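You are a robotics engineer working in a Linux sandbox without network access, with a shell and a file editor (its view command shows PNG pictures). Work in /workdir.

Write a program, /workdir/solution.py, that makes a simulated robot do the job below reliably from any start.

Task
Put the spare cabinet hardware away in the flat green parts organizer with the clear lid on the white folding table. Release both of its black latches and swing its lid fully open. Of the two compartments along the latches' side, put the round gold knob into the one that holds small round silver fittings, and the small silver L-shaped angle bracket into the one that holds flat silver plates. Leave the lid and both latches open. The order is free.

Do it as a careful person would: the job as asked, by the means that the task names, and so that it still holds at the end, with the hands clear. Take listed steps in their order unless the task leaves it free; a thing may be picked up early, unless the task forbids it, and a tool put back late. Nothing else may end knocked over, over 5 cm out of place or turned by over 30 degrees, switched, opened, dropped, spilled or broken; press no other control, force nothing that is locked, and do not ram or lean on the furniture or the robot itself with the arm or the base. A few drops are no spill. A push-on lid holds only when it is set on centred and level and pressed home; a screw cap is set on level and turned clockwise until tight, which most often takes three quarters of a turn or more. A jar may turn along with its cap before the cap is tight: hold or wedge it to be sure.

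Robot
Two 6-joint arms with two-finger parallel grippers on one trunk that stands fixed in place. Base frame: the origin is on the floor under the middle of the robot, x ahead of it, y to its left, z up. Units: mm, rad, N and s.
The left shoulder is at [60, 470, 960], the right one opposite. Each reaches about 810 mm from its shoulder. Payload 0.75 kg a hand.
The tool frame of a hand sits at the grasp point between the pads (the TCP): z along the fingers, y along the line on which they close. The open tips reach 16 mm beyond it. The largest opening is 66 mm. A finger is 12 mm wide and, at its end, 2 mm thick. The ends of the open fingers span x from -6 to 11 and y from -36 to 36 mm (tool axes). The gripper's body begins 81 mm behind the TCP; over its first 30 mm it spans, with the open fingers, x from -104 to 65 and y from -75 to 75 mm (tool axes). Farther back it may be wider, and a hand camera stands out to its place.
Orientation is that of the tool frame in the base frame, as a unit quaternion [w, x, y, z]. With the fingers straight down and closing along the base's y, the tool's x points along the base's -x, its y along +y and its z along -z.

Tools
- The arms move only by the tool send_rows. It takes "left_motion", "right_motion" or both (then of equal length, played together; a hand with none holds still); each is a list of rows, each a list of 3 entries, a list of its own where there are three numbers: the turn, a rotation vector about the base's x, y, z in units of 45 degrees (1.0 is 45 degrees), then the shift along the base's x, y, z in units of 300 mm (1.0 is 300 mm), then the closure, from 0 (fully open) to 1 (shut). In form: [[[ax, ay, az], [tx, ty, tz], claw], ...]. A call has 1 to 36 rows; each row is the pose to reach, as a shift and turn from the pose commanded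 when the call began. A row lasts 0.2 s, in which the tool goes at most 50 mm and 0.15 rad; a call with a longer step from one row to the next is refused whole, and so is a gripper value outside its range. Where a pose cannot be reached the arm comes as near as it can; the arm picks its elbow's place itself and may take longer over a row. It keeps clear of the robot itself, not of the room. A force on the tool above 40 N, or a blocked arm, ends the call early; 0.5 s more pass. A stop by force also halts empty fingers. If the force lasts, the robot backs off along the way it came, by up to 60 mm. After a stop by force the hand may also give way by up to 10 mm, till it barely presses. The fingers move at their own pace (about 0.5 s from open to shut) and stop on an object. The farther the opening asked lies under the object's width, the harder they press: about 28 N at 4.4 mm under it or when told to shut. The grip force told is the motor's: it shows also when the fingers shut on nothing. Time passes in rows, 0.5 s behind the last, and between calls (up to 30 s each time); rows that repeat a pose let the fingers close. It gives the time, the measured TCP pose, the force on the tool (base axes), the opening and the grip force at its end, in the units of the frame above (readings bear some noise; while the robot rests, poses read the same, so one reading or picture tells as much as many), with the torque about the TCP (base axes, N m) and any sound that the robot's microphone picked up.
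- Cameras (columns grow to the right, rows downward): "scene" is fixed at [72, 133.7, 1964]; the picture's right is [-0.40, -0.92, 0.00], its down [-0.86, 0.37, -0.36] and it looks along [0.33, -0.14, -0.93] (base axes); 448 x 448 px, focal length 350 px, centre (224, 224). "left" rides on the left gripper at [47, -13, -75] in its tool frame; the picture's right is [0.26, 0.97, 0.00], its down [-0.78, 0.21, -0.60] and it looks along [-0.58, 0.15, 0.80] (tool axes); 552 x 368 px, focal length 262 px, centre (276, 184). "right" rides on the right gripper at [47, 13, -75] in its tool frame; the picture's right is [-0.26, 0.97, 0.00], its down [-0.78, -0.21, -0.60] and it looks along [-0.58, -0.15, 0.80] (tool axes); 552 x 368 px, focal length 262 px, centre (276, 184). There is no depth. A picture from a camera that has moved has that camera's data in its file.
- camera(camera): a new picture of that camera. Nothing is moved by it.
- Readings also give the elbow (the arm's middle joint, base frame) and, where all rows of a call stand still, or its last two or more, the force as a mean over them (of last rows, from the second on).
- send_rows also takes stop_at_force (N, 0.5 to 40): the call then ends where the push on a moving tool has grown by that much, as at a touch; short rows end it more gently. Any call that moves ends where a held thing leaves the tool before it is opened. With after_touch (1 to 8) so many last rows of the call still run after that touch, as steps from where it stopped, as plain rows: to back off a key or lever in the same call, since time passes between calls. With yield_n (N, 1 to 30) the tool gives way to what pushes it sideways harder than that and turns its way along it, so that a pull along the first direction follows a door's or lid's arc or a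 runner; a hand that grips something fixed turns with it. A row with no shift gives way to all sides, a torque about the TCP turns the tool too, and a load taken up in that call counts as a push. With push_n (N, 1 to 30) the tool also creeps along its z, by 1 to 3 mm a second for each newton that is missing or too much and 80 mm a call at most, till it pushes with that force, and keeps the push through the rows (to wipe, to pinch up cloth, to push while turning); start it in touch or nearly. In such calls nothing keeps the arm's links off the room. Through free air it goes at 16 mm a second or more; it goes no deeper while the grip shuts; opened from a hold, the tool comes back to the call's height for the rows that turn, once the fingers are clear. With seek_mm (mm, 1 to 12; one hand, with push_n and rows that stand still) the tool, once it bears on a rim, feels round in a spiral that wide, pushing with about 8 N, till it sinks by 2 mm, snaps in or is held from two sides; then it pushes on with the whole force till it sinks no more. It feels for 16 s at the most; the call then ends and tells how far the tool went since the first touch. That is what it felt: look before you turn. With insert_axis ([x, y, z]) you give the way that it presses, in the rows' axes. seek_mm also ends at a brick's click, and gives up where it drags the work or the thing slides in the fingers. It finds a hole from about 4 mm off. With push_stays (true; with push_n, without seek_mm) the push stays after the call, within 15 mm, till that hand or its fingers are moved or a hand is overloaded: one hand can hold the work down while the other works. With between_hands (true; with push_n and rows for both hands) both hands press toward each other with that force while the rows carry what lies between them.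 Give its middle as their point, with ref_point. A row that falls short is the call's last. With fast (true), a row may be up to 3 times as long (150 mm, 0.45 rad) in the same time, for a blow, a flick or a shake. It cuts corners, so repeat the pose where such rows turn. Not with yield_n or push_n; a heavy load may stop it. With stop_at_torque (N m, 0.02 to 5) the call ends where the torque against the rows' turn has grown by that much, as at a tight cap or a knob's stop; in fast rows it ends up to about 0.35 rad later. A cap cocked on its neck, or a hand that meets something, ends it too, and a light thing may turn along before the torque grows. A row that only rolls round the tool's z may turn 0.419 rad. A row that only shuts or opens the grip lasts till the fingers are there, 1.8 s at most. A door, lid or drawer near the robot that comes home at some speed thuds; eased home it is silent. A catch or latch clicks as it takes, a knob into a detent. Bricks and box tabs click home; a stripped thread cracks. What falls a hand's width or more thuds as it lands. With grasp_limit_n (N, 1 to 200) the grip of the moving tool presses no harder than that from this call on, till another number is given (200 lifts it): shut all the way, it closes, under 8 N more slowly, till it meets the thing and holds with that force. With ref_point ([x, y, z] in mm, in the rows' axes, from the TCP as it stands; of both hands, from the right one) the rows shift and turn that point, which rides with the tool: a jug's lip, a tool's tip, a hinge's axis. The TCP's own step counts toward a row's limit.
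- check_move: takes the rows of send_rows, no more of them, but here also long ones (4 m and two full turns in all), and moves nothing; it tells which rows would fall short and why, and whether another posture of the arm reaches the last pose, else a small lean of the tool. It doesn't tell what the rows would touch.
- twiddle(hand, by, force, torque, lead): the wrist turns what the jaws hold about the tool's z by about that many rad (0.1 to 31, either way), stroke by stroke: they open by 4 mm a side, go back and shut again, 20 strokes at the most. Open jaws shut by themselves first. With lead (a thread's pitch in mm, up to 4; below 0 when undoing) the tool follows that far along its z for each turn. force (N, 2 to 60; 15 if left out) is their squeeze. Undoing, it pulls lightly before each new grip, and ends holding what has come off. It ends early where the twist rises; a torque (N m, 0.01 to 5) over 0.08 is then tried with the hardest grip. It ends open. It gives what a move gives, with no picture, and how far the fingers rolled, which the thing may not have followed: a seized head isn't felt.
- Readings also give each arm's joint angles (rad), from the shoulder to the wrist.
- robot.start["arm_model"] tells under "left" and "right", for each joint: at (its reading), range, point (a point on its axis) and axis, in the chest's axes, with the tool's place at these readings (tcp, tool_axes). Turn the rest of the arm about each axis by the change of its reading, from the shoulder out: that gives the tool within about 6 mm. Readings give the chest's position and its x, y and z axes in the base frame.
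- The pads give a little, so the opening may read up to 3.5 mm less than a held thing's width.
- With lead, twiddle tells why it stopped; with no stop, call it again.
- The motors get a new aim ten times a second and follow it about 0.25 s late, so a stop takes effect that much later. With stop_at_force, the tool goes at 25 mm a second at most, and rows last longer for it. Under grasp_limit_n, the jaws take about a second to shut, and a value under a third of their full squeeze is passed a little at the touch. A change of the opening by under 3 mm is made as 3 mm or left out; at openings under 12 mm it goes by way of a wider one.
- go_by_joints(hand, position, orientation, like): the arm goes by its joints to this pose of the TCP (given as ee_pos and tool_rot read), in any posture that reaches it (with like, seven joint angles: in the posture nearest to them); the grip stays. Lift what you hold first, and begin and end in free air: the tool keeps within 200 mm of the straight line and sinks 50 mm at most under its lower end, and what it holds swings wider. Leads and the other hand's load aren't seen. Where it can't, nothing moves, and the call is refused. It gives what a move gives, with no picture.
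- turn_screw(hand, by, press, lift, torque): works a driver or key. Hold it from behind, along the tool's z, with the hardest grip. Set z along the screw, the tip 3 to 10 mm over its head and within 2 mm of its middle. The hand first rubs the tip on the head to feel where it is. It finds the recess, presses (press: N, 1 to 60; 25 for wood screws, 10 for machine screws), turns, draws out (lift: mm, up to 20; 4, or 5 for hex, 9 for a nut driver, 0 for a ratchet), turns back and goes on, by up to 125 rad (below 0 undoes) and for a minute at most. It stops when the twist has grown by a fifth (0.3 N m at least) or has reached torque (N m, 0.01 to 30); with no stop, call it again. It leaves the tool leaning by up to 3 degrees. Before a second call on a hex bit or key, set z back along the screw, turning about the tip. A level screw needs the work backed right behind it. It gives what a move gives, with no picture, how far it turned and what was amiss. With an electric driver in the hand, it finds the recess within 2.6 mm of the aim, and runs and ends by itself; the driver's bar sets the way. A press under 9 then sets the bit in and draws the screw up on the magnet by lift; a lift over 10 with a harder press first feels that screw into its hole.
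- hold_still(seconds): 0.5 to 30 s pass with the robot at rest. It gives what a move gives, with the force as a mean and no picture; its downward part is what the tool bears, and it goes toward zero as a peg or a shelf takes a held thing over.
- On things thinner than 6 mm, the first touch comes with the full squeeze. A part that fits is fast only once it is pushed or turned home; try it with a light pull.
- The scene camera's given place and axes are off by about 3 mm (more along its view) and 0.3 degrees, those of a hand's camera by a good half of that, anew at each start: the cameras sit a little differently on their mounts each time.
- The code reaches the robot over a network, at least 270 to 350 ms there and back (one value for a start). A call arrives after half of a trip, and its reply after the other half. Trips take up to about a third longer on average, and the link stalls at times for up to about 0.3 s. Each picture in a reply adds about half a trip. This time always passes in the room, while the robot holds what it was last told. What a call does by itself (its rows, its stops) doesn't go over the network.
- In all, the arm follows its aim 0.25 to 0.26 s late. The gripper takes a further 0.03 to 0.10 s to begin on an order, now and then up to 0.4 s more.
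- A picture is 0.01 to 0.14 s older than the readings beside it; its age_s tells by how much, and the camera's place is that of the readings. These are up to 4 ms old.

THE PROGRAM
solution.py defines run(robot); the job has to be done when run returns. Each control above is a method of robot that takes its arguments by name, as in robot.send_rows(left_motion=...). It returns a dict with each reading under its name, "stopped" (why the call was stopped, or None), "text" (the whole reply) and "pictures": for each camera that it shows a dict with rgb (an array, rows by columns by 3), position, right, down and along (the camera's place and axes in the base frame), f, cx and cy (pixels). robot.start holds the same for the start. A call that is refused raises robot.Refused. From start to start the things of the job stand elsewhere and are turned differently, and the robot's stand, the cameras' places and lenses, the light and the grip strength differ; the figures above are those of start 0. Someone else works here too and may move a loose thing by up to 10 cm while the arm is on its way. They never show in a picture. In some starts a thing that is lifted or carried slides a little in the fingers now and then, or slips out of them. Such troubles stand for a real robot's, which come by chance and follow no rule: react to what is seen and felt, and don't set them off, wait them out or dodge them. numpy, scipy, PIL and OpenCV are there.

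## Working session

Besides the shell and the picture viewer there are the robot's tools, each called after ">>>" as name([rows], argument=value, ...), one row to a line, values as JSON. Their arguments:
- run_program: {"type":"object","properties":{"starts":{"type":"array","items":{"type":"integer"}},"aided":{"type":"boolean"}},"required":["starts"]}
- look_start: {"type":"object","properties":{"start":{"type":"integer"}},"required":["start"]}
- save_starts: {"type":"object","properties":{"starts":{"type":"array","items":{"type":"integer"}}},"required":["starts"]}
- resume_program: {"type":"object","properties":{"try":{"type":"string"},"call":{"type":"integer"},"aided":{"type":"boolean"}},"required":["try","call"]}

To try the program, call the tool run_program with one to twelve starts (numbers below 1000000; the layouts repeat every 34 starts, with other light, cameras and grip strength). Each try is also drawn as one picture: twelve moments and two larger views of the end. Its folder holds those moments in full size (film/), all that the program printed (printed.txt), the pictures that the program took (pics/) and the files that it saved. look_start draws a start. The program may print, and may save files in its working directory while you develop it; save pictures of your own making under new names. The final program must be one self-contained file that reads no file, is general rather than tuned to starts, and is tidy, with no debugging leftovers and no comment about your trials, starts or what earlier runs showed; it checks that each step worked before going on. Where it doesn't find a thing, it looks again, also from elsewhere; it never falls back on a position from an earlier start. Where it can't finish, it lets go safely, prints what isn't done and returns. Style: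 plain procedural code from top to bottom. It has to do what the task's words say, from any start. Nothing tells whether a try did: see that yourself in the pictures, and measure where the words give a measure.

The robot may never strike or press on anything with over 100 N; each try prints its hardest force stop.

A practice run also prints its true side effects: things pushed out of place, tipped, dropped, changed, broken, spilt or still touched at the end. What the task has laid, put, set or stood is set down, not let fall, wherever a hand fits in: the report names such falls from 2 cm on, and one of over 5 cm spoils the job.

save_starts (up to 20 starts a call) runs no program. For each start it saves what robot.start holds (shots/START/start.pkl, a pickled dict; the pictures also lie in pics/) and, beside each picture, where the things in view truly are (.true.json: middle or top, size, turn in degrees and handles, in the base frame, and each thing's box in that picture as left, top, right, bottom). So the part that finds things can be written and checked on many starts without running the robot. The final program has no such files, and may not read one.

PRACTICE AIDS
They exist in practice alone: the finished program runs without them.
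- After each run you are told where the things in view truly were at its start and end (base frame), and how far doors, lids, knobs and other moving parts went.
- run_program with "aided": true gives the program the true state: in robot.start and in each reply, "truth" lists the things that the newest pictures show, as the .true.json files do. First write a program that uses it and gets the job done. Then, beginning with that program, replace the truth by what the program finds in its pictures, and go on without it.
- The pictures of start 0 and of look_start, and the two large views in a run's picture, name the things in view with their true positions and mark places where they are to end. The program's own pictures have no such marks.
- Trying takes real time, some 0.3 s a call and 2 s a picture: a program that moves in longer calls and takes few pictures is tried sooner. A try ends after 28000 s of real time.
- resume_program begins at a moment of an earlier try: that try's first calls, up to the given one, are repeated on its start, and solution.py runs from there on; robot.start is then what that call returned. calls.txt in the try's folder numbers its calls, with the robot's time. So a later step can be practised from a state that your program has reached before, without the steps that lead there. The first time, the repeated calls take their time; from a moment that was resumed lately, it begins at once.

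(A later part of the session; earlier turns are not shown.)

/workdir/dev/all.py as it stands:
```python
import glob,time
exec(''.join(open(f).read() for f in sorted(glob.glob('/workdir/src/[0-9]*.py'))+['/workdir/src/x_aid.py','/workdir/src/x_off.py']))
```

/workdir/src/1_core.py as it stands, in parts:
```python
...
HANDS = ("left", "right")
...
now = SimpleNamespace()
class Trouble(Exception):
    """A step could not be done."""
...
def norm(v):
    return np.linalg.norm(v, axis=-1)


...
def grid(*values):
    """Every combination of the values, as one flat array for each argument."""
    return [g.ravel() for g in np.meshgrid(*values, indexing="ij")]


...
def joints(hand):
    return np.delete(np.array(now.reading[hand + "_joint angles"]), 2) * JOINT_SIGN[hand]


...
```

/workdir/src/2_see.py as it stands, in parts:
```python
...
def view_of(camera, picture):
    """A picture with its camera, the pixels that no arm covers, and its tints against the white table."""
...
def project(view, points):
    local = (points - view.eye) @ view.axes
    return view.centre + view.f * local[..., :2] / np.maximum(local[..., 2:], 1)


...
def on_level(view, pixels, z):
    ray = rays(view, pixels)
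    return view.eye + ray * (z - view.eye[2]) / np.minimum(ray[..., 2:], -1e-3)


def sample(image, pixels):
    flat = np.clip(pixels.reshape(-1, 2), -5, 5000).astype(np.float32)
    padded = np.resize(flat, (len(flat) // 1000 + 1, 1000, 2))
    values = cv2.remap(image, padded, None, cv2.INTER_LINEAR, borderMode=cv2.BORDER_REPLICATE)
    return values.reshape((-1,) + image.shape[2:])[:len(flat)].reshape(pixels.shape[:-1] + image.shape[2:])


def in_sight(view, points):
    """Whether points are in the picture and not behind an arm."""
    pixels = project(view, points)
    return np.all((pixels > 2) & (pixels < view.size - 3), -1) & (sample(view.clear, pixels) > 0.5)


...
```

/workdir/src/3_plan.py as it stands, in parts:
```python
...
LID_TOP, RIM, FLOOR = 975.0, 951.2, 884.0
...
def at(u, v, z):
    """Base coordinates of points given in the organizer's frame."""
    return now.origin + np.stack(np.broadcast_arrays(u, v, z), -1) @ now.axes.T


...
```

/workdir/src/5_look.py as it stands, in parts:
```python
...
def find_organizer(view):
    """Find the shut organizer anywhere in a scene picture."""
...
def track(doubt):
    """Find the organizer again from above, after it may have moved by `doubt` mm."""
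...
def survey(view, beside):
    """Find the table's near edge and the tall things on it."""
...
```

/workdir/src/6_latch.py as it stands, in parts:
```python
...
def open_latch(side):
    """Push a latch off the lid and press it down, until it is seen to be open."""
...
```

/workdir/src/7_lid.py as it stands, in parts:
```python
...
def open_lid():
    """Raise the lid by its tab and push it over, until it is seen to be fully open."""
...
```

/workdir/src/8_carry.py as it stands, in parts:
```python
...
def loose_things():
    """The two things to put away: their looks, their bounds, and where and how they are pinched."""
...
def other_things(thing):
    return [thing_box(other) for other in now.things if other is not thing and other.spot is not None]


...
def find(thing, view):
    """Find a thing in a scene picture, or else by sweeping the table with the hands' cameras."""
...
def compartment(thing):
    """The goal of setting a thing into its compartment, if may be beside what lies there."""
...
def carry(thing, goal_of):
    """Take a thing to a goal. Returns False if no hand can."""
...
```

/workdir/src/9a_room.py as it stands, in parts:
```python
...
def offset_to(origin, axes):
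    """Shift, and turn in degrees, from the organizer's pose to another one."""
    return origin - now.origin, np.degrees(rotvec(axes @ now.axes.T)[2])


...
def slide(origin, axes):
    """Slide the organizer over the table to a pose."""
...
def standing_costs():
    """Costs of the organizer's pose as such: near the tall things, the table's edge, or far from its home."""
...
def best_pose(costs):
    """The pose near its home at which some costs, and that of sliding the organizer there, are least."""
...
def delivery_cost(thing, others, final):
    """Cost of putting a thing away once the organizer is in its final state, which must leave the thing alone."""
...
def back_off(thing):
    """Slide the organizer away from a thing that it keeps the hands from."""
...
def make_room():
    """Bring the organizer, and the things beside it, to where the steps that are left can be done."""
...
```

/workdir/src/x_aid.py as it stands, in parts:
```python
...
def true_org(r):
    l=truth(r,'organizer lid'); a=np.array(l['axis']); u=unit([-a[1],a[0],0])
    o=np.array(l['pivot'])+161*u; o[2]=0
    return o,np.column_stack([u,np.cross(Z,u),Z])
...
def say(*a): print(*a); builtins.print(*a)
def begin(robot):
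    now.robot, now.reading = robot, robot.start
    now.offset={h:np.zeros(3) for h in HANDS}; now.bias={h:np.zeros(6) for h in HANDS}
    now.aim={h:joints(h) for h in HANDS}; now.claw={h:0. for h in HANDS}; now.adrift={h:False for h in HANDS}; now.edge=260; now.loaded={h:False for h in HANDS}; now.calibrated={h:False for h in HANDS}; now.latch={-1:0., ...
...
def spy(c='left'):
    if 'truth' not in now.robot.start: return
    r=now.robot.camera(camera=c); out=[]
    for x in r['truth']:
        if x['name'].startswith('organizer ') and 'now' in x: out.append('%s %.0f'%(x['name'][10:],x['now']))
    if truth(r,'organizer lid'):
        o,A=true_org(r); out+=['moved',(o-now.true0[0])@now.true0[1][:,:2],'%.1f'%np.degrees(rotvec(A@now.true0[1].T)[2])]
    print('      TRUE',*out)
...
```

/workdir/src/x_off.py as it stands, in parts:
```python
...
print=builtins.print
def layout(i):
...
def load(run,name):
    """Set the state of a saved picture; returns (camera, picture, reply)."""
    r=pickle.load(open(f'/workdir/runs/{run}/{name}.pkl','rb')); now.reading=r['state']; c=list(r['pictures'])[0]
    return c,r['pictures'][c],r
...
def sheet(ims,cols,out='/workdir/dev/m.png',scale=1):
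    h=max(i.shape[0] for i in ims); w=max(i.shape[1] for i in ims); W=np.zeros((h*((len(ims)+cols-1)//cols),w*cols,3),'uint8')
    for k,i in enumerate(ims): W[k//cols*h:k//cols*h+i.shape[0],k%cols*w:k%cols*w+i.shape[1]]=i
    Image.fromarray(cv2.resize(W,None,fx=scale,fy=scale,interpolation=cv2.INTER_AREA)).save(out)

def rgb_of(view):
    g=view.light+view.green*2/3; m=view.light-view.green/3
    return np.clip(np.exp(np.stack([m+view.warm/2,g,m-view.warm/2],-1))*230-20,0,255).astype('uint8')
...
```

View /workdir/dev/m.png

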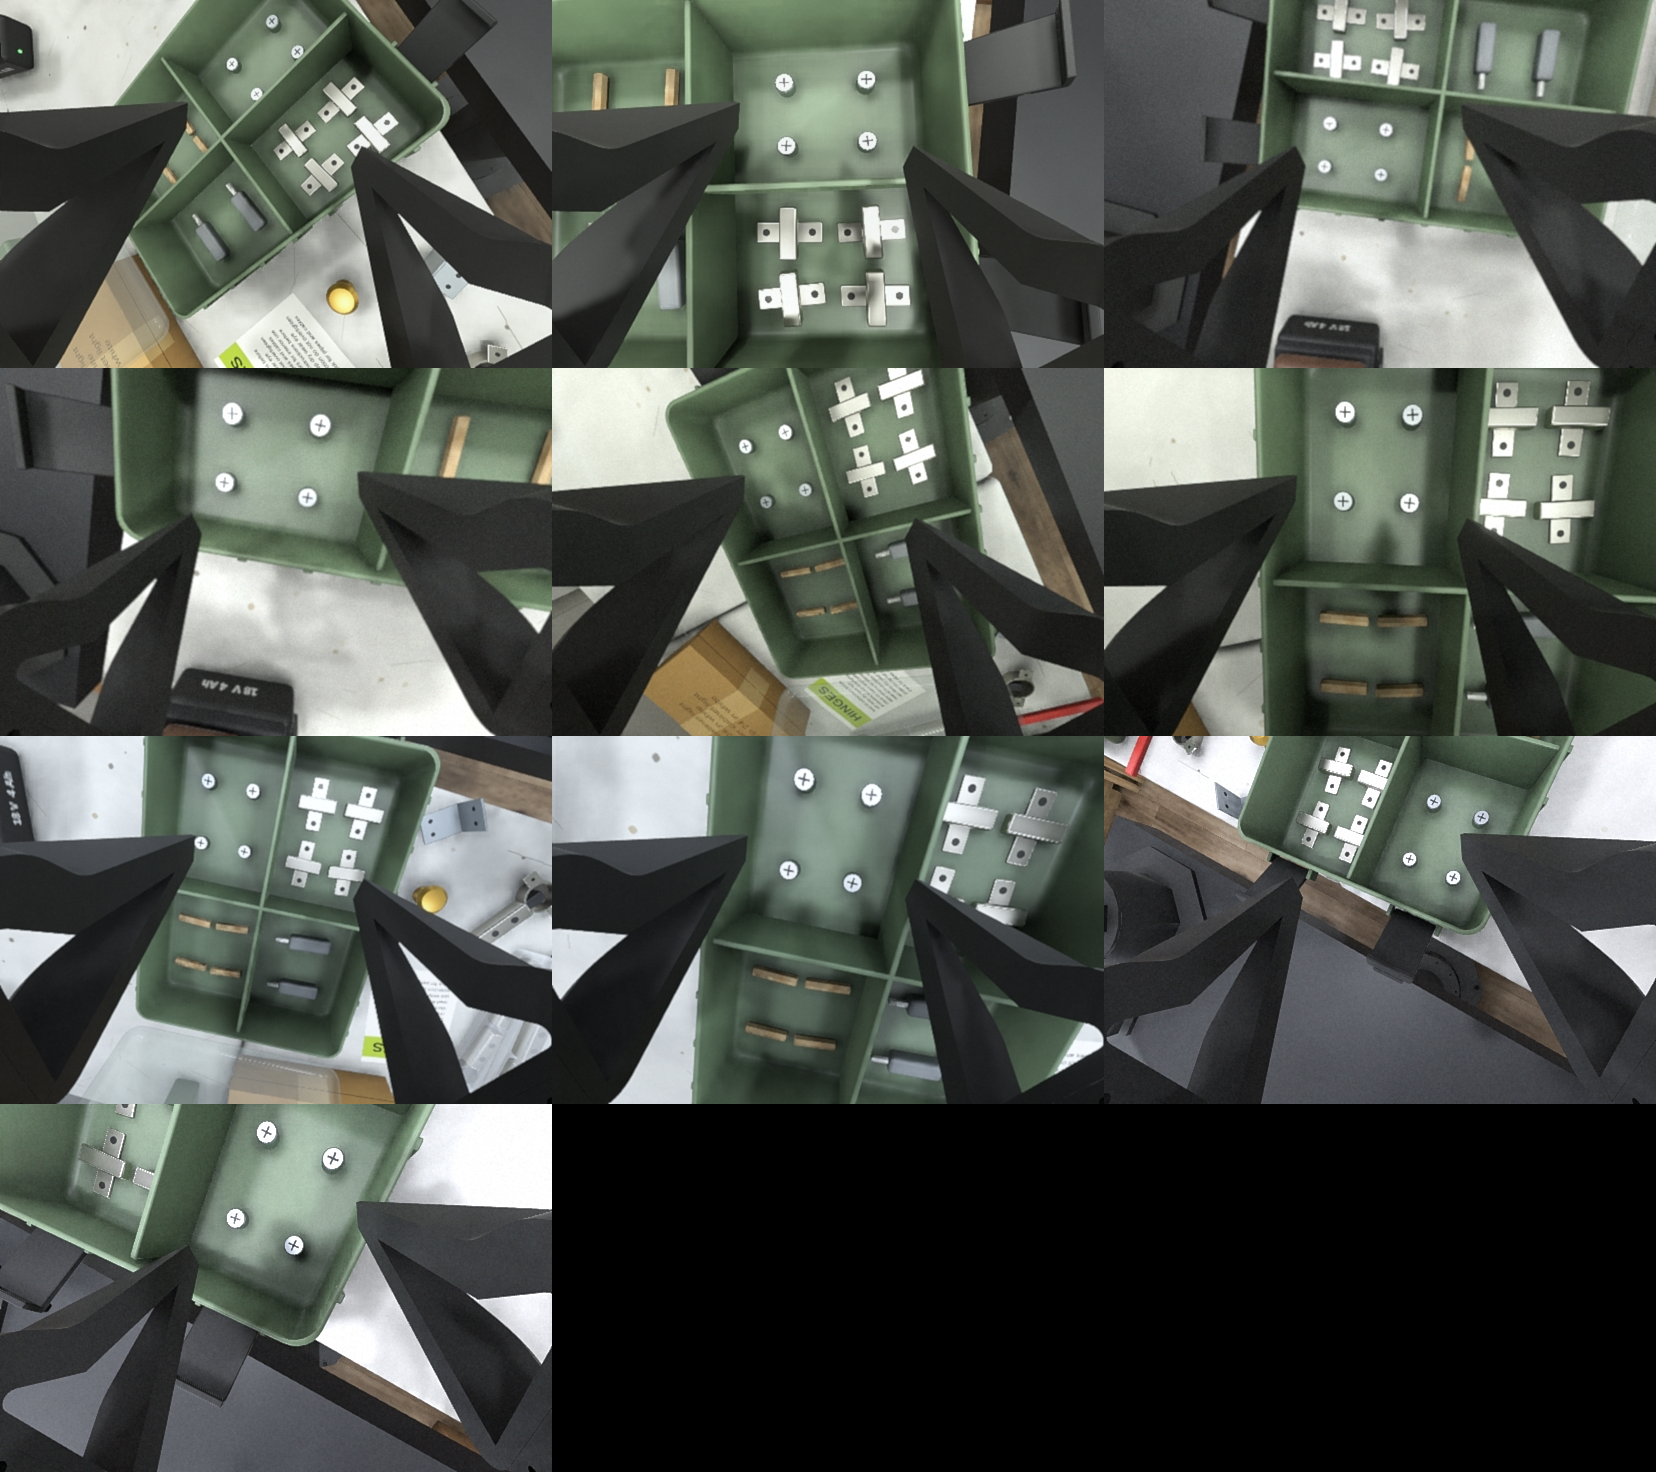

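```bash
cd /workdir; cat > dev/v10.py <<'E'
exec(open('/workdir/dev/all.py').read())
def note(*a): pass
def silver(view, side):
    points = at(*grid(np.arange(20, 131, 2.0), side * np.arange(16, 99, 2.0), [FLOOR + 8]))
    rim = on_level(view, project(view, points), RIM)
    local = (rim - now.origin) @ now.axes
    seen = in_sight(view, points) & (local[:,0] > 4) & (local[:,0] < 146) & (side*local[:,1] > 3) & (side*local[:,1] < 111)
    px = project(view, points[seen])
    light = sample(view.light, px) - 3*sample(view.green, px)
    return seen.mean(), np.mean(light > np.percentile(light, 25) + 0.35), np.std(light)
ims=[]
def top(view):
    u,v=np.meshgrid(np.arange(-170,180,1.5),np.arange(-130,130,1.5)); return sample(rgb_of(view),project(view,at(u,v,FLOOR+8+0*u)))
for i in range(34):
    r=layout(i); view=view_of('scene',now.robot.start['pictures']['scene'])
    print(i,*['%.2f %.2f %.2f |'%silver(view,s) for s in (-1,1)]); ims.append(top(view))
for run in ('021_start25','021_start11','021_start6'):
    class Rb: start=pickle.load(open(f'/workdir/runs/{run}/start.pkl','rb'))
    begin(Rb); c,p,r=load(run,'a3'); now.origin,now.axes=true_org(r); view=view_of(c,p)
    print(run,*['%.2f %.2f %.2f |'%silver(view,s) for s in (-1,1)]); ims.append(top(view))
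sheet(ims,7)
E
export OMP_NUM_THREADS=1; python dev/v10.py
```

```text
0 0.88 0.07 0.14 | 0.95 0.05 0.12 |
1 0.90 0.13 0.17 | 1.00 0.04 0.12 |
2 1.00 0.29 0.21 | 1.00 0.06 0.12 |
3 1.00 0.30 0.26 | 1.00 0.07 0.17 |
4 1.00 0.36 0.24 | 1.00 0.04 0.11 |
5 1.00 0.30 0.23 | 1.00 0.05 0.13 |
6 0.95 0.31 0.21 | 1.00 0.05 0.13 |
7 1.00 0.30 0.23 | 1.00 0.04 0.12 |
8 1.00 0.37 0.29 | 1.00 0.05 0.15 |
9 0.96 0.32 0.25 | 0.96 0.06 0.13 |
10 1.00 0.37 0.27 | 0.98 0.04 0.11 |
11 1.00 0.27 0.22 | 0.93 0.03 0.11 |
12 1.00 0.12 0.16 | 1.00 0.06 0.13 |
13 0.88 0.18 0.19 | 0.81 0.02 0.09 |
14 1.00 0.30 0.24 | 0.98 0.07 0.13 |
15 0.95 0.06 0.18 | 0.95 0.06 0.15 |
16 0.95 0.08 0.15 | 1.00 0.05 0.12 |
17 0.90 0.01 0.11 | 0.98 0.05 0.11 |
18 1.00 0.21 0.19 | 1.00 0.04 0.13 |
19 0.83 0.07 0.17 | 0.90 0.05 0.11 |
20 1.00 0.10 0.19 | 1.00 0.07 0.16 |
21 1.00 0.17 0.19 | 1.00 0.10 0.20 |
22 1.00 0.37 0.26 | 1.00 0.04 0.12 |
23 1.00 0.16 0.17 | 0.93 0.09 0.17 |
24 1.00 0.36 0.24 | 1.00 0.04 0.12 |
25 1.00 0.05 0.17 | 1.00 0.05 0.14 |
26 1.00 0.34 0.23 | 1.00 0.04 0.10 |
27 1.00 0.19 0.18 | 1.00 0.13 0.20 |
28 1.00 0.35 0.23 | 1.00 0.04 0.11 |
29 0.98 0.32 0.28 | 0.98 0.06 0.15 |
30 0.93 0.04 0.14 | 1.00 0.05 0.12 |
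31 0.98 0.07 0.15 | 1.00 0.12 0.17 |
32 1.00 0.32 0.29 | 1.00 0.05 0.14 |
33 0.98 0.09 0.18 | 0.98 0.05 0.14 |
021_start25 1.00 0.39 0.32 | 1.00 0.09 0.23 |
021_start11 0.98 0.46 0.44 | 0.98 0.08 0.21 |
021_start6 0.90 0.45 0.42 | 1.00 0.07 0.25 |
```

View /workdir/dev/m.png

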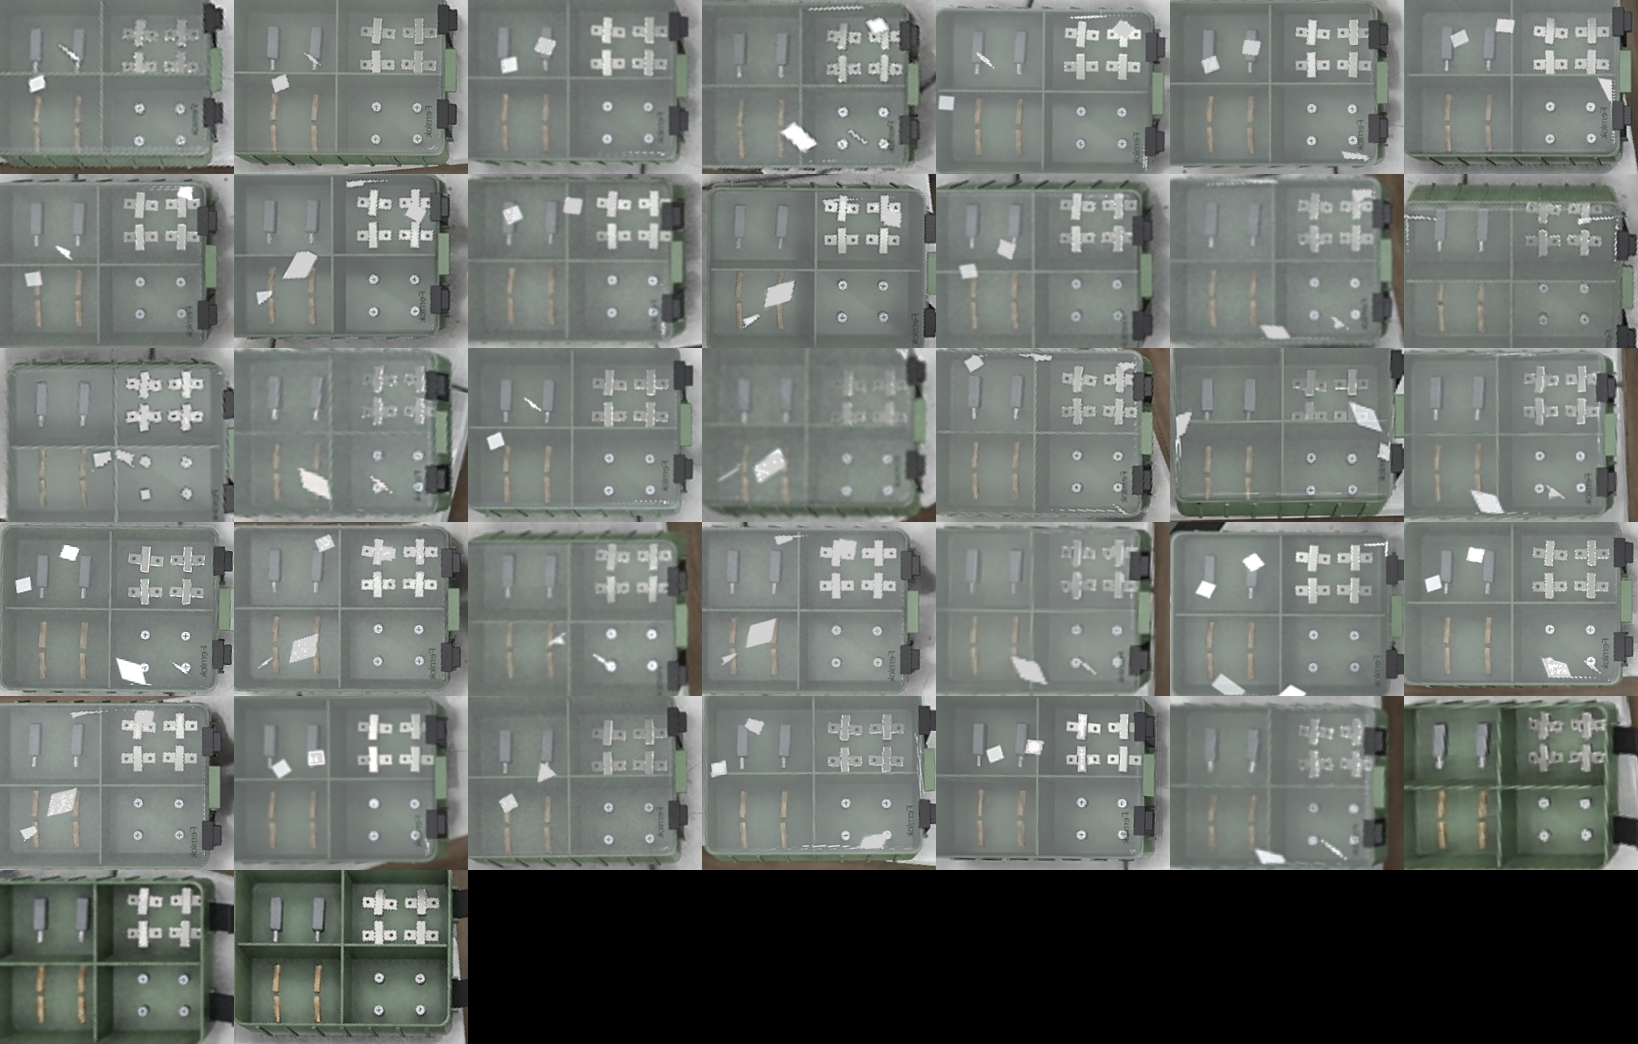

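```bash
cd /workdir; python - <<'E'
import re
s=open('dev/v10.py').read()
s=s.replace("np.mean(light > np.percentile(light, 25) + 0.35), np.std(light)","np.percentile(light,78)-np.percentile(light,45), np.percentile(light,82)-np.percentile(light,55)")
open('dev/v10.py','w').write(s)
E
export OMP_NUM_THREADS=1; python dev/v10.py | awk '{printf "%s: %s %s / %s %s;  ", $1,$3,$7,$4,$8}'
cat > src/9b_main.py <<'E'


# ---------------------------------------------------------------- the job

def seen_floor(view, side):
    """Points just over a front compartment's floor that a picture shows past the walls."""
    points = at(*grid(np.arange(20, 131, 2.0), side * np.arange(16, 99, 2.0), [FLOOR + 8]))
    rim = (on_level(view, project(view, points), RIM) - at(74.5, 57 * side, RIM)) @ now.axes
    return points[in_sight(view, points) & np.all(np.abs(rim[:, :2]) < [71, 54], -1)]


def tell_compartments(view):
    """The plates cover much more of their compartment's floor with silver than the round fittings do."""
    silver = {}
    for side in (-1, 1):
        shine = sample(view.light - 3 * view.green, project(view, seen_floor(view, side)))
        silver[side] = np.percentile(shine, 78) - np.percentile(shine, 45) if len(shine) > 300 else 0
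    knob, bracket = now.things
    bracket.side = max(silver, key=silver.get)
    knob.side = -bracket.side
    note('silver', silver[-1], silver[1])


def put_away(thing):
    for _ in range(4):
        if carry(thing, lambda: compartment(thing)):
            thing.away = True
            return
        back_off(thing)
    raise Trouble(f"no hand can bring the {thing.name} to its compartment")


def set_back():
    """Slide the organizer back toward where it stood, if it has got too far from there."""
    def costs():
        yield from standing_costs()
        shift, yaw = offset_to(*now.home)
        yield 10 * max(norm(shift) - 34, 0) + 10 * max(abs(yaw) - 20, 0)

    shift, yaw = offset_to(*now.home)
    note('home', shift @ now.axes, yaw)
    if norm(shift) > 42 or abs(yaw) > 24:
        slide(*best_pose(costs))


def set_up(robot):
    now.robot, now.reading = robot, robot.start
    now.offset, now.bias = ({hand: np.zeros(size) for hand in HANDS} for size in (3, 6))
    now.adrift, now.loaded, now.calibrated = (dict.fromkeys(HANDS, False) for _ in range(3))
    now.aim, now.claw = {hand: joints(hand) for hand in HANDS}, dict.fromkeys(HANDS, 0.0)
    now.latch, now.lid, now.things = {-1: 0.0, 1: 0.0}, 0.0, loose_things()


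def do_job():
    views = {camera: view_of(camera, picture) for camera, picture in now.robot.start["pictures"].items()}
    if not find_organizer(views["scene"]):
        raise Trouble("the organizer isn't found")
    survey(views["scene"], views["left"])
    now.home = now.origin, now.axes
    tell_compartments(track(4))
    make_room()
    for side in (1, -1):
        open_latch(side)
    make_room()
    open_lid()
    view = track(4)
    tell_compartments(view)
    for thing in now.things:
        find(thing, view)
    for thing in sorted(now.things, key=lambda thing: delivery_cost(thing, other_things(thing), {})):
        put_away(thing)
    track(4)
    set_back()
E
cat > dev/e22.py <<'E'

def run(robot):
    set_up(robot)
    if 'truth' in robot.start: now.true0=true_org(robot.start)
    pickle.dump(robot.start,open('start.pkl','wb'))
    try: do_job()
    except Trouble as e: say('TROUBLE',e)
    except Exception:
        import traceback; say(traceback.format_exc())
    spy('scene'); say('cpu %.0f t %.0f'%(time.process_time(),now.reading['t']))
E
./mk e22
```

```text
0: 0.22 0.05 / 0.18 0.05;  1: 0.26 0.04 / 0.24 0.03;  2: 0.35 0.04 / 0.26 0.04;  3: 0.39 0.05 / 0.35 0.05;  4: 0.46 0.05 / 0.34 0.04;  5: 0.38 0.04 / 0.37 0.03;  6: 0.39 0.03 / 0.35 0.03;  7: 0.39 0.03 / 0.32 0.03;  8: 0.54 0.06 / 0.52 0.04;  9: 0.44 0.05 / 0.37 0.04;  10: 0.50 0.05 / 0.45 0.05;  11: 0.34 0.03 / 0.25 0.03;  12: 0.26 0.04 / 0.18 0.04;  13: 0.29 0.04 / 0.22 0.03;  14: 0.42 0.04 / 0.42 0.02;  15: 0.18 0.04 / 0.16 0.04;  16: 0.24 0.03 / 0.19 0.03;  17: 0.14 0.04 / 0.13 0.04;  18: 0.31 0.03 / 0.28 0.03;  19: 0.20 0.03 / 0.19 0.03;  20: 0.26 0.03 / 0.21 0.03;  21: 0.30 0.04 / 0.29 0.04;  22: 0.49 0.03 / 0.41 0.03;  23: 0.26 0.03 / 0.22 0.03;  24: 0.47 0.04 / 0.36 0.03;  25: 0.21 0.02 / 0.16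 0.03;  26: 0.42 0.02 / 0.31 0.02;  27: 0.31 0.05 / 0.30 0.05;  28: 0.45 0.03 / 0.43 0.03;  29: 0.44 0.05 / 0.39 0.05;  30: 0.21 0.04 / 0.19 0.04;  31: 0.22 0.05 / 0.18 0.07;  32: 0.53 0.05 / 0.53 0.05;  33: 0.23 0.03 / 0.17 0.03;  021_start25: 0.43 0.13 / 0.37 0.11;  021_start11: 0.75 0.09 / 0.51 0.07;  021_start6: 0.76 0.15 / 0.56 0.12;  
```

>>> run_program(starts=[25,6,10,12], aided=true)

```text
start 25: the program ran to its end; ended at 521 s after 267 calls; force stops 2, the hardest at 46 N; side effects: none; picture: runs/022_start25/film.png
truly, at the start (base frame, mm): organizer left latch middle [233.0, -51.0, 957.0], turned to 0.0 degrees (shut 0.0, open 60.0); organizer right latch middle [231.0, -181.0, 957.0], turned to 0.0 degrees (shut 0.0, open 60.0); organizer lid middle [390.0, -119.0, 970.0], turned to -0.0 degrees (shut 0.0, open 105.0); brass cabinet knob middle [405.0, 52.0, 893.0], turned -142.0 degrees; angle bracket middle [312.0, 73.0, 900.0], turned 115.0 degrees; impact driver middle [380.0, -450.0, 1018.0], turned 10.0 degrees; impact driver chuck middle [459.0, -436.0, 1071.0], turned to 0.0 degrees (shut 0.0, open 360.0); impact driver battery middle [385.0, -449.0, 908.0], turned 10.0 degrees; plinth clip pack middle [400.0, 440.0, 896.0], turned 0.0 degrees; green parts cup middle [320.0, 310.0, 935.0], turned -90.0 degrees; lid middle [550.0, -640.0, 1120.0], turned -90.0 degrees; cam fitting middle [305.0, 325.0, 890.0], turned -95.0 degrees; cam fitting middle [335.0, 325.0, 890.0], turned -93.0 degrees; twist drill bit middle [300.0, -620.0, 884.0], turned -90.0 degrees; cam fitting middle [304.0, 296.0, 890.0], turned -88.0 degrees; cam fitting middle [336.0, 294.0, 890.0], turned -93.0 degrees
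truly, at the end (base frame, mm): organizer left latch middle [220.0, -35.0, 941.0], turned to 60.0 degrees (shut 0.0, open 60.0); organizer right latch middle [188.0, -162.0, 941.0], turned to 60.0 degrees (shut 0.0, open 60.0); organizer lid middle [384.0, -143.0, 970.0], turned to -0.0 degrees (shut 0.0, open 105.0); brass cabinet knob middle [405.0, 52.0, 893.0], turned -142.0 degrees; organizer's front right compartment top [298.0, -181.0, 884.0], turned -102.0 degrees; angle bracket middle [312.0, 73.0, 900.0], turned 115.0 degrees; impact driver middle [380.0, -450.0, 1018.0], turned 10.0 degrees; impact driver chuck middle [459.0, -436.0, 1071.0], turned to 0.0 degrees (shut 0.0, open 360.0); twist drill bit middle [300.0, -620.0, 884.0], turned -90.0 degrees; lid middle [550.0, -640.0, 1120.0], turned -90.0 degrees; impact driver battery middle [385.0, -449.0, 908.0], turned 10.0 degrees; plinth clip pack middle [400.0, 440.0, 896.0], turned 0.0 degrees; green parts cup middle [320.0, 310.0, 935.0], turned -90.0 degrees; water bottle middle [550.0, -640.0, 1001.0], turned -90.0 degrees; cam fitting middle [305.0, 325.0, 890.0], turned -95.0 degrees; cam fitting middle [335.0, 325.0, 890.0], turned -93.0 degrees
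truly, parts that move: organizer left latch turns from 0 (shut) to 60 (open) degrees: 0 at the start, 0 to 60 on the way, 60 at the end; organizer right latch turns from 0 (shut) to 60 (open) degrees: 0 at the start, 0 to 60 on the way, 60 at the end; organizer lid turns from 0 (shut) to 105 (open) degrees: -0 at the start, -0 to 1.8 on the way, -0 at the end; impact driver chuck turns from 0 (shut) to 360 (open) degrees: 0 at the start, 0 to 0 on the way, 0 at the end
TROUBLE the lid doesn't open
cpu 106 t 519

start 6: the program ran to its end; ended at 302 s after 176 calls; force stops 0; side effects: none; picture: runs/022_start6/film.png
truly, at the start (base frame, mm): organizer left latch middle [227.0, 199.0, 957.0], turned to 0.0 degrees (shut 0.0, open 60.0); organizer right latch middle [246.0, 70.0, 957.0], turned to 0.0 degrees (shut 0.0, open 60.0); organizer lid middle [392.0, 158.0, 970.0], turned to -0.0 degrees (shut 0.0, open 105.0); brass cabinet knob middle [357.0, 351.0, 893.0], turned -66.0 degrees; organizer's front right compartment top [327.0, 90.0, 884.0], turned -80.0 degrees; angle bracket middle [281.0, 337.0, 900.0], turned -54.0 degrees; organizer's front left compartment top [310.0, 203.0, 884.0], turned -80.0 degrees; green parts cup middle [320.0, 610.0, 935.0], turned -90.0 degrees; cup hinge middle [350.0, 450.0, 888.0], turned -30.0 degrees; carpenter pencil middle [317.0, 530.0, 883.0], turned 0.0 degrees; cam fitting middle [305.0, 625.0, 890.0], turned -95.0 degrees; cam fitting middle [335.0, 625.0, 890.0], turned -93.0 degrees; twist drill bit middle [300.0, -320.0, 884.0], turned -90.0 degrees; hinge pack middle [510.0, 525.0, 919.0], turned 9.0 degrees; hinge pack middle [490.0, 502.0, 893.0], turned 1.0 degrees; water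 bottle middle [550.0, -340.0, 1001.0], turned -90.0 degrees
truly, at the end (base frame, mm): organizer left latch middle [207.0, 195.0, 941.0], turned to 60.0 degrees (shut 0.0, open 60.0); organizer right latch middle [223.0, 66.0, 941.0], turned to 59.8 degrees (shut 0.0, open 60.0); organizer lid middle [400.0, 153.0, 973.0], turned to 0.8 degrees (shut 0.0, open 105.0); brass cabinet knob middle [357.0, 351.0, 893.0], turned -66.0 degrees; organizer's front right compartment top [333.0, 88.0, 884.0], turned -81.0 degrees; angle bracket middle [281.0, 337.0, 900.0], turned -54.0 degrees; organizer's front left compartment top [319.0, 201.0, 884.0], turned -81.0 degrees; green parts cup middle [320.0, 610.0, 935.0], turned -90.0 degrees; carpenter pencil middle [318.0, 530.0, 883.0], turned 0.0 degrees; cup hinge middle [350.0, 450.0, 888.0], turned -30.0 degrees; plinth clip pack middle [400.0, 740.0, 896.0], turned 0.0 degrees; hinge pack middle [510.0, 525.0, 919.0], turned 9.0 degrees; hinge pack middle [490.0, 502.0, 893.0], turned 1.0 degrees; twist drill bit middle [300.0, -320.0, 884.0], turned -90.0 degrees; hinge pack middle [520.0, 550.0, 893.0], turned 3.0 degrees; water bottle middle [550.0, -340.0, 1001.0], turned -90.0 degrees
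truly, parts that move: organizer left latch turns from 0 (shut) to 60 (open) degrees: 0 at the start, 0 to 60 on the way, 60 at the end; organizer right latch turns from 0 (shut) to 60 (open) degrees: 0 at the start, 0 to 60 on the way, 59.8 at the end; organizer lid turns from 0 (shut) to 105 (open) degrees: -0 at the start, -0 to 1 on the way, 0.8 at the end; impact driver chuck turns from 0 (shut) to 360 (open) degrees: 0 at the start, 0 to 0 on the way, 0 at the end
TROUBLE the lid doesn't open
cpu 29 t 299

start 10: the program ran to its end; ended at 190 s after 99 calls; force stops 0; side effects: none; picture: runs/022_start10/film.png
truly, at the start (base frame, mm): organizer left latch middle [269.0, -178.0, 957.0], turned to 0.0 degrees (shut 0.0, open 60.0); organizer right latch middle [283.0, -307.0, 957.0], turned to 0.0 degrees (shut 0.0, open 60.0); organizer lid middle [433.0, -226.0, 970.0], turned to -0.0 degrees (shut 0.0, open 105.0); brass cabinet knob middle [329.0, -11.0, 893.0], turned -70.0 degrees; organizer's front right compartment top [365.0, -291.0, 884.0], turned -82.0 degrees; angle bracket middle [299.0, 52.0, 900.0], turned 164.0 degrees; organizer's front left compartment top [353.0, -177.0, 884.0], turned -82.0 degrees; impact driver middle [380.0, -450.0, 1018.0], turned 10.0 degrees; impact driver chuck middle [459.0, -436.0, 1071.0], turned to 0.0 degrees (shut 0.0, open 360.0); impact driver battery middle [385.0, -449.0, 908.0], turned 10.0 degrees; plinth clip pack middle [400.0, 440.0, 896.0], turned 0.0 degrees; green parts cup middle [320.0, 310.0, 935.0], turned -90.0 degrees; impact driver battery release catch middle [444.0, -439.0, 908.0], turned to -0.0 degrees (shut 0.0, open 14.0); lid middle [550.0, -640.0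, 1120.0], turned -90.0 degrees; cam fitting middle [305.0, 325.0, 890.0], turned -95.0 degrees; cam fitting middle [335.0, 325.0, 890.0], turned -93.0 degrees
truly, at the end (base frame, mm): organizer left latch middle [272.0, -169.0, 941.0], turned to 60.0 degrees (shut 0.0, open 60.0); organizer right latch middle [319.0, -293.0, 957.0], turned to 0.0 degrees (shut 0.0, open 60.0); organizer lid middle [466.0, -205.0, 970.0], turned to -0.0 degrees (shut 0.0, open 105.0); brass cabinet knob middle [329.0, -11.0, 893.0], turned -70.0 degrees; organizer's front right compartment top [401.0, -273.0, 884.0], turned -79.0 degrees; angle bracket middle [299.0, 52.0, 900.0], turned 164.0 degrees; impact driver middle [380.0, -450.0, 1018.0], turned 10.0 degrees; impact driver chuck middle [459.0, -436.0, 1071.0], turned to 0.0 degrees (shut 0.0, open 360.0); twist drill bit middle [300.0, -620.0, 884.0], turned -90.0 degrees; lid middle [550.0, -640.0, 1120.0], turned -90.0 degrees; impact driver battery middle [385.0, -449.0, 908.0], turned 10.0 degrees; plinth clip pack middle [400.0, 440.0, 896.0], turned 0.0 degrees; impact driver battery release catch middle [444.0, -439.0, 908.0], turned to -0.0 degrees (shut 0.0, open 14.0); green parts cup middle [320.0, 310.0, 935.0], turned -90.0 degrees; water bottle middle [550.0, -640.0, 1001.0], turned -90.0 degrees; cam fitting middle [305.0, 325.0, 890.0], turned -95.0 degrees
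truly, parts that move: organizer left latch turns from 0 (shut) to 60 (open) degrees: 0 at the start, 0 to 60 on the way, 60 at the end; organizer right latch turns from 0 (shut) to 60 (open) degrees: 0 at the start, 0 to 0 on the way, 0 at the end; organizer lid turns from 0 (shut) to 105 (open) degrees: -0 at the start, -0 to -0 on the way, -0 at the end; impact driver chuck turns from 0 (shut) to 360 (open) degrees: 0 at the start, 0 to 0 on the way, 0 at the end; impact driver battery release catch turns from 0 (shut) to 14 (open) degrees: -0 at the start, -0 to -0 on the way, -0 at the end; impact driver trigger slides from 0 (shut) to 8 (open) mm: -0 at the start, -0 to -0 on the way, -0 at the end
TROUBLE the lid doesn't open
cpu 38 t 186

start 12: the program ran to its end; ended at 229 s after 147 calls; force stops 0; side effects: none; picture: runs/022_start12/film.png
truly, at the start (base frame, mm): organizer left latch middle [213.0, 202.0, 957.0], turned to 0.0 degrees (shut 0.0, open 60.0); organizer right latch middle [238.0, 75.0, 957.0], turned to 0.0 degrees (shut 0.0, open 60.0); organizer lid middle [380.0, 169.0, 970.0], turned to -0.0 degrees (shut 0.0, open 105.0); brass cabinet knob middle [389.0, 374.0, 893.0], turned 12.0 degrees; organizer's front right compartment top [319.0, 99.0, 884.0], turned -77.0 degrees; angle bracket middle [295.0, 356.0, 900.0], turned -53.0 degrees; cup hinge middle [350.0, 550.0, 888.0], turned -30.0 degrees; carpenter pencil middle [317.0, 630.0, 883.0], turned 0.0 degrees; green parts cup middle [320.0, 710.0, 935.0], turned -90.0 degrees; hinge pack middle [490.0, 602.0, 893.0], turned 1.0 degrees; hinge pack middle [510.0, 625.0, 919.0], turned 9.0 degrees; hinge mounting plate middle [322.0, 241.0,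 889.0], turned -74.0 degrees; hinge leaflet middle [520.0, 505.0, 880.0], its own corners [[434.0, 540.0, 880.0], [461.0, 434.0, 880.0], [606.0, 470.0, 880.0], [579.0, 576.0, 881.0]], 100% lying open; hinge mounting plate middle [260.0, 229.0, 889.0], turned -79.0 degrees; twist drill bit middle [300.0, -220.0, 884.0], turned -90.0 degrees; door damper middle [415.0, 239.0, 891.0], turned -75.0 degrees
truly, at the end (base frame, mm): organizer left latch middle [192.0, 213.0, 941.0], turned to 60.0 degrees (shut 0.0, open 60.0); organizer right latch middle [214.0, 85.0, 941.0], turned to 60.0 degrees (shut 0.0, open 60.0); organizer lid middle [601.0, 216.0, 1105.0], turned to 105.0 degrees (shut 0.0, open 105.0); brass cabinet knob middle [318.0, 110.0, 897.0], turned -19.0 degrees; organizer's front right compartment top [322.0, 111.0, 884.0], turned -78.0 degrees; angle bracket middle [305.0, 224.0, 907.0], turned -131.0 degrees; organizer's front left compartment top [303.0, 224.0, 884.0], turned -78.0 degrees; green parts cup middle [320.0, 710.0, 935.0], turned -90.0 degrees; cup hinge middle [350.0, 550.0, 888.0], turned -30.0 degrees; carpenter pencil middle [318.0, 630.0, 883.0], turned 0.0 degrees; hinge pack middle [510.0, 625.0, 919.0], turned 9.0 degrees; hinge pack middle [490.0, 602.0, 893.0], turned 1.0 degrees; hinge pack middle [520.0, 650.0, 893.0], turned 3.0 degrees; hinge leaflet middle [520.0, 505.0, 880.0], its own corners [[434.0, 540.0, 880.0], [461.0, 434.0, 880.0], [606.0, 470.0, 880.0], [579.0, 576.0, 881.0]], 100% lying open; plinth clip pack middle [400.0, 840.0, 896.0], turned 0.0 degrees; hinge mounting plate middle [268.0, 246.0, 889.0], turned -81.0 degrees
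truly, parts that move: organizer left latch turns from 0 (shut) to 60 (open) degrees: 0 at the start, 0 to 60 on the way, 60 at the end; organizer right latch turns from 0 (shut) to 60 (open) degrees: 0 at the start, 0 to 60 on the way, 60 at the end; organizer lid turns from 0 (shut) to 105 (open) degrees: -0 at the start, -0 to 105 on the way, 105 at the end; impact driver chuck turns from 0 (shut) to 360 (open) degrees: 0 at the start, 0 to 0 on the way, 0 at the end; impact driver direction switch slides from 0 (shut) to 7 (open) mm: 0 at the start, 0 to 0 on the way, 0 at the end; impact driver trigger slides from 0 (shut) to 8 (open) mm: -0 at the start, -0 to -0 on the way, -0 at the end
cpu 21 t 228
```

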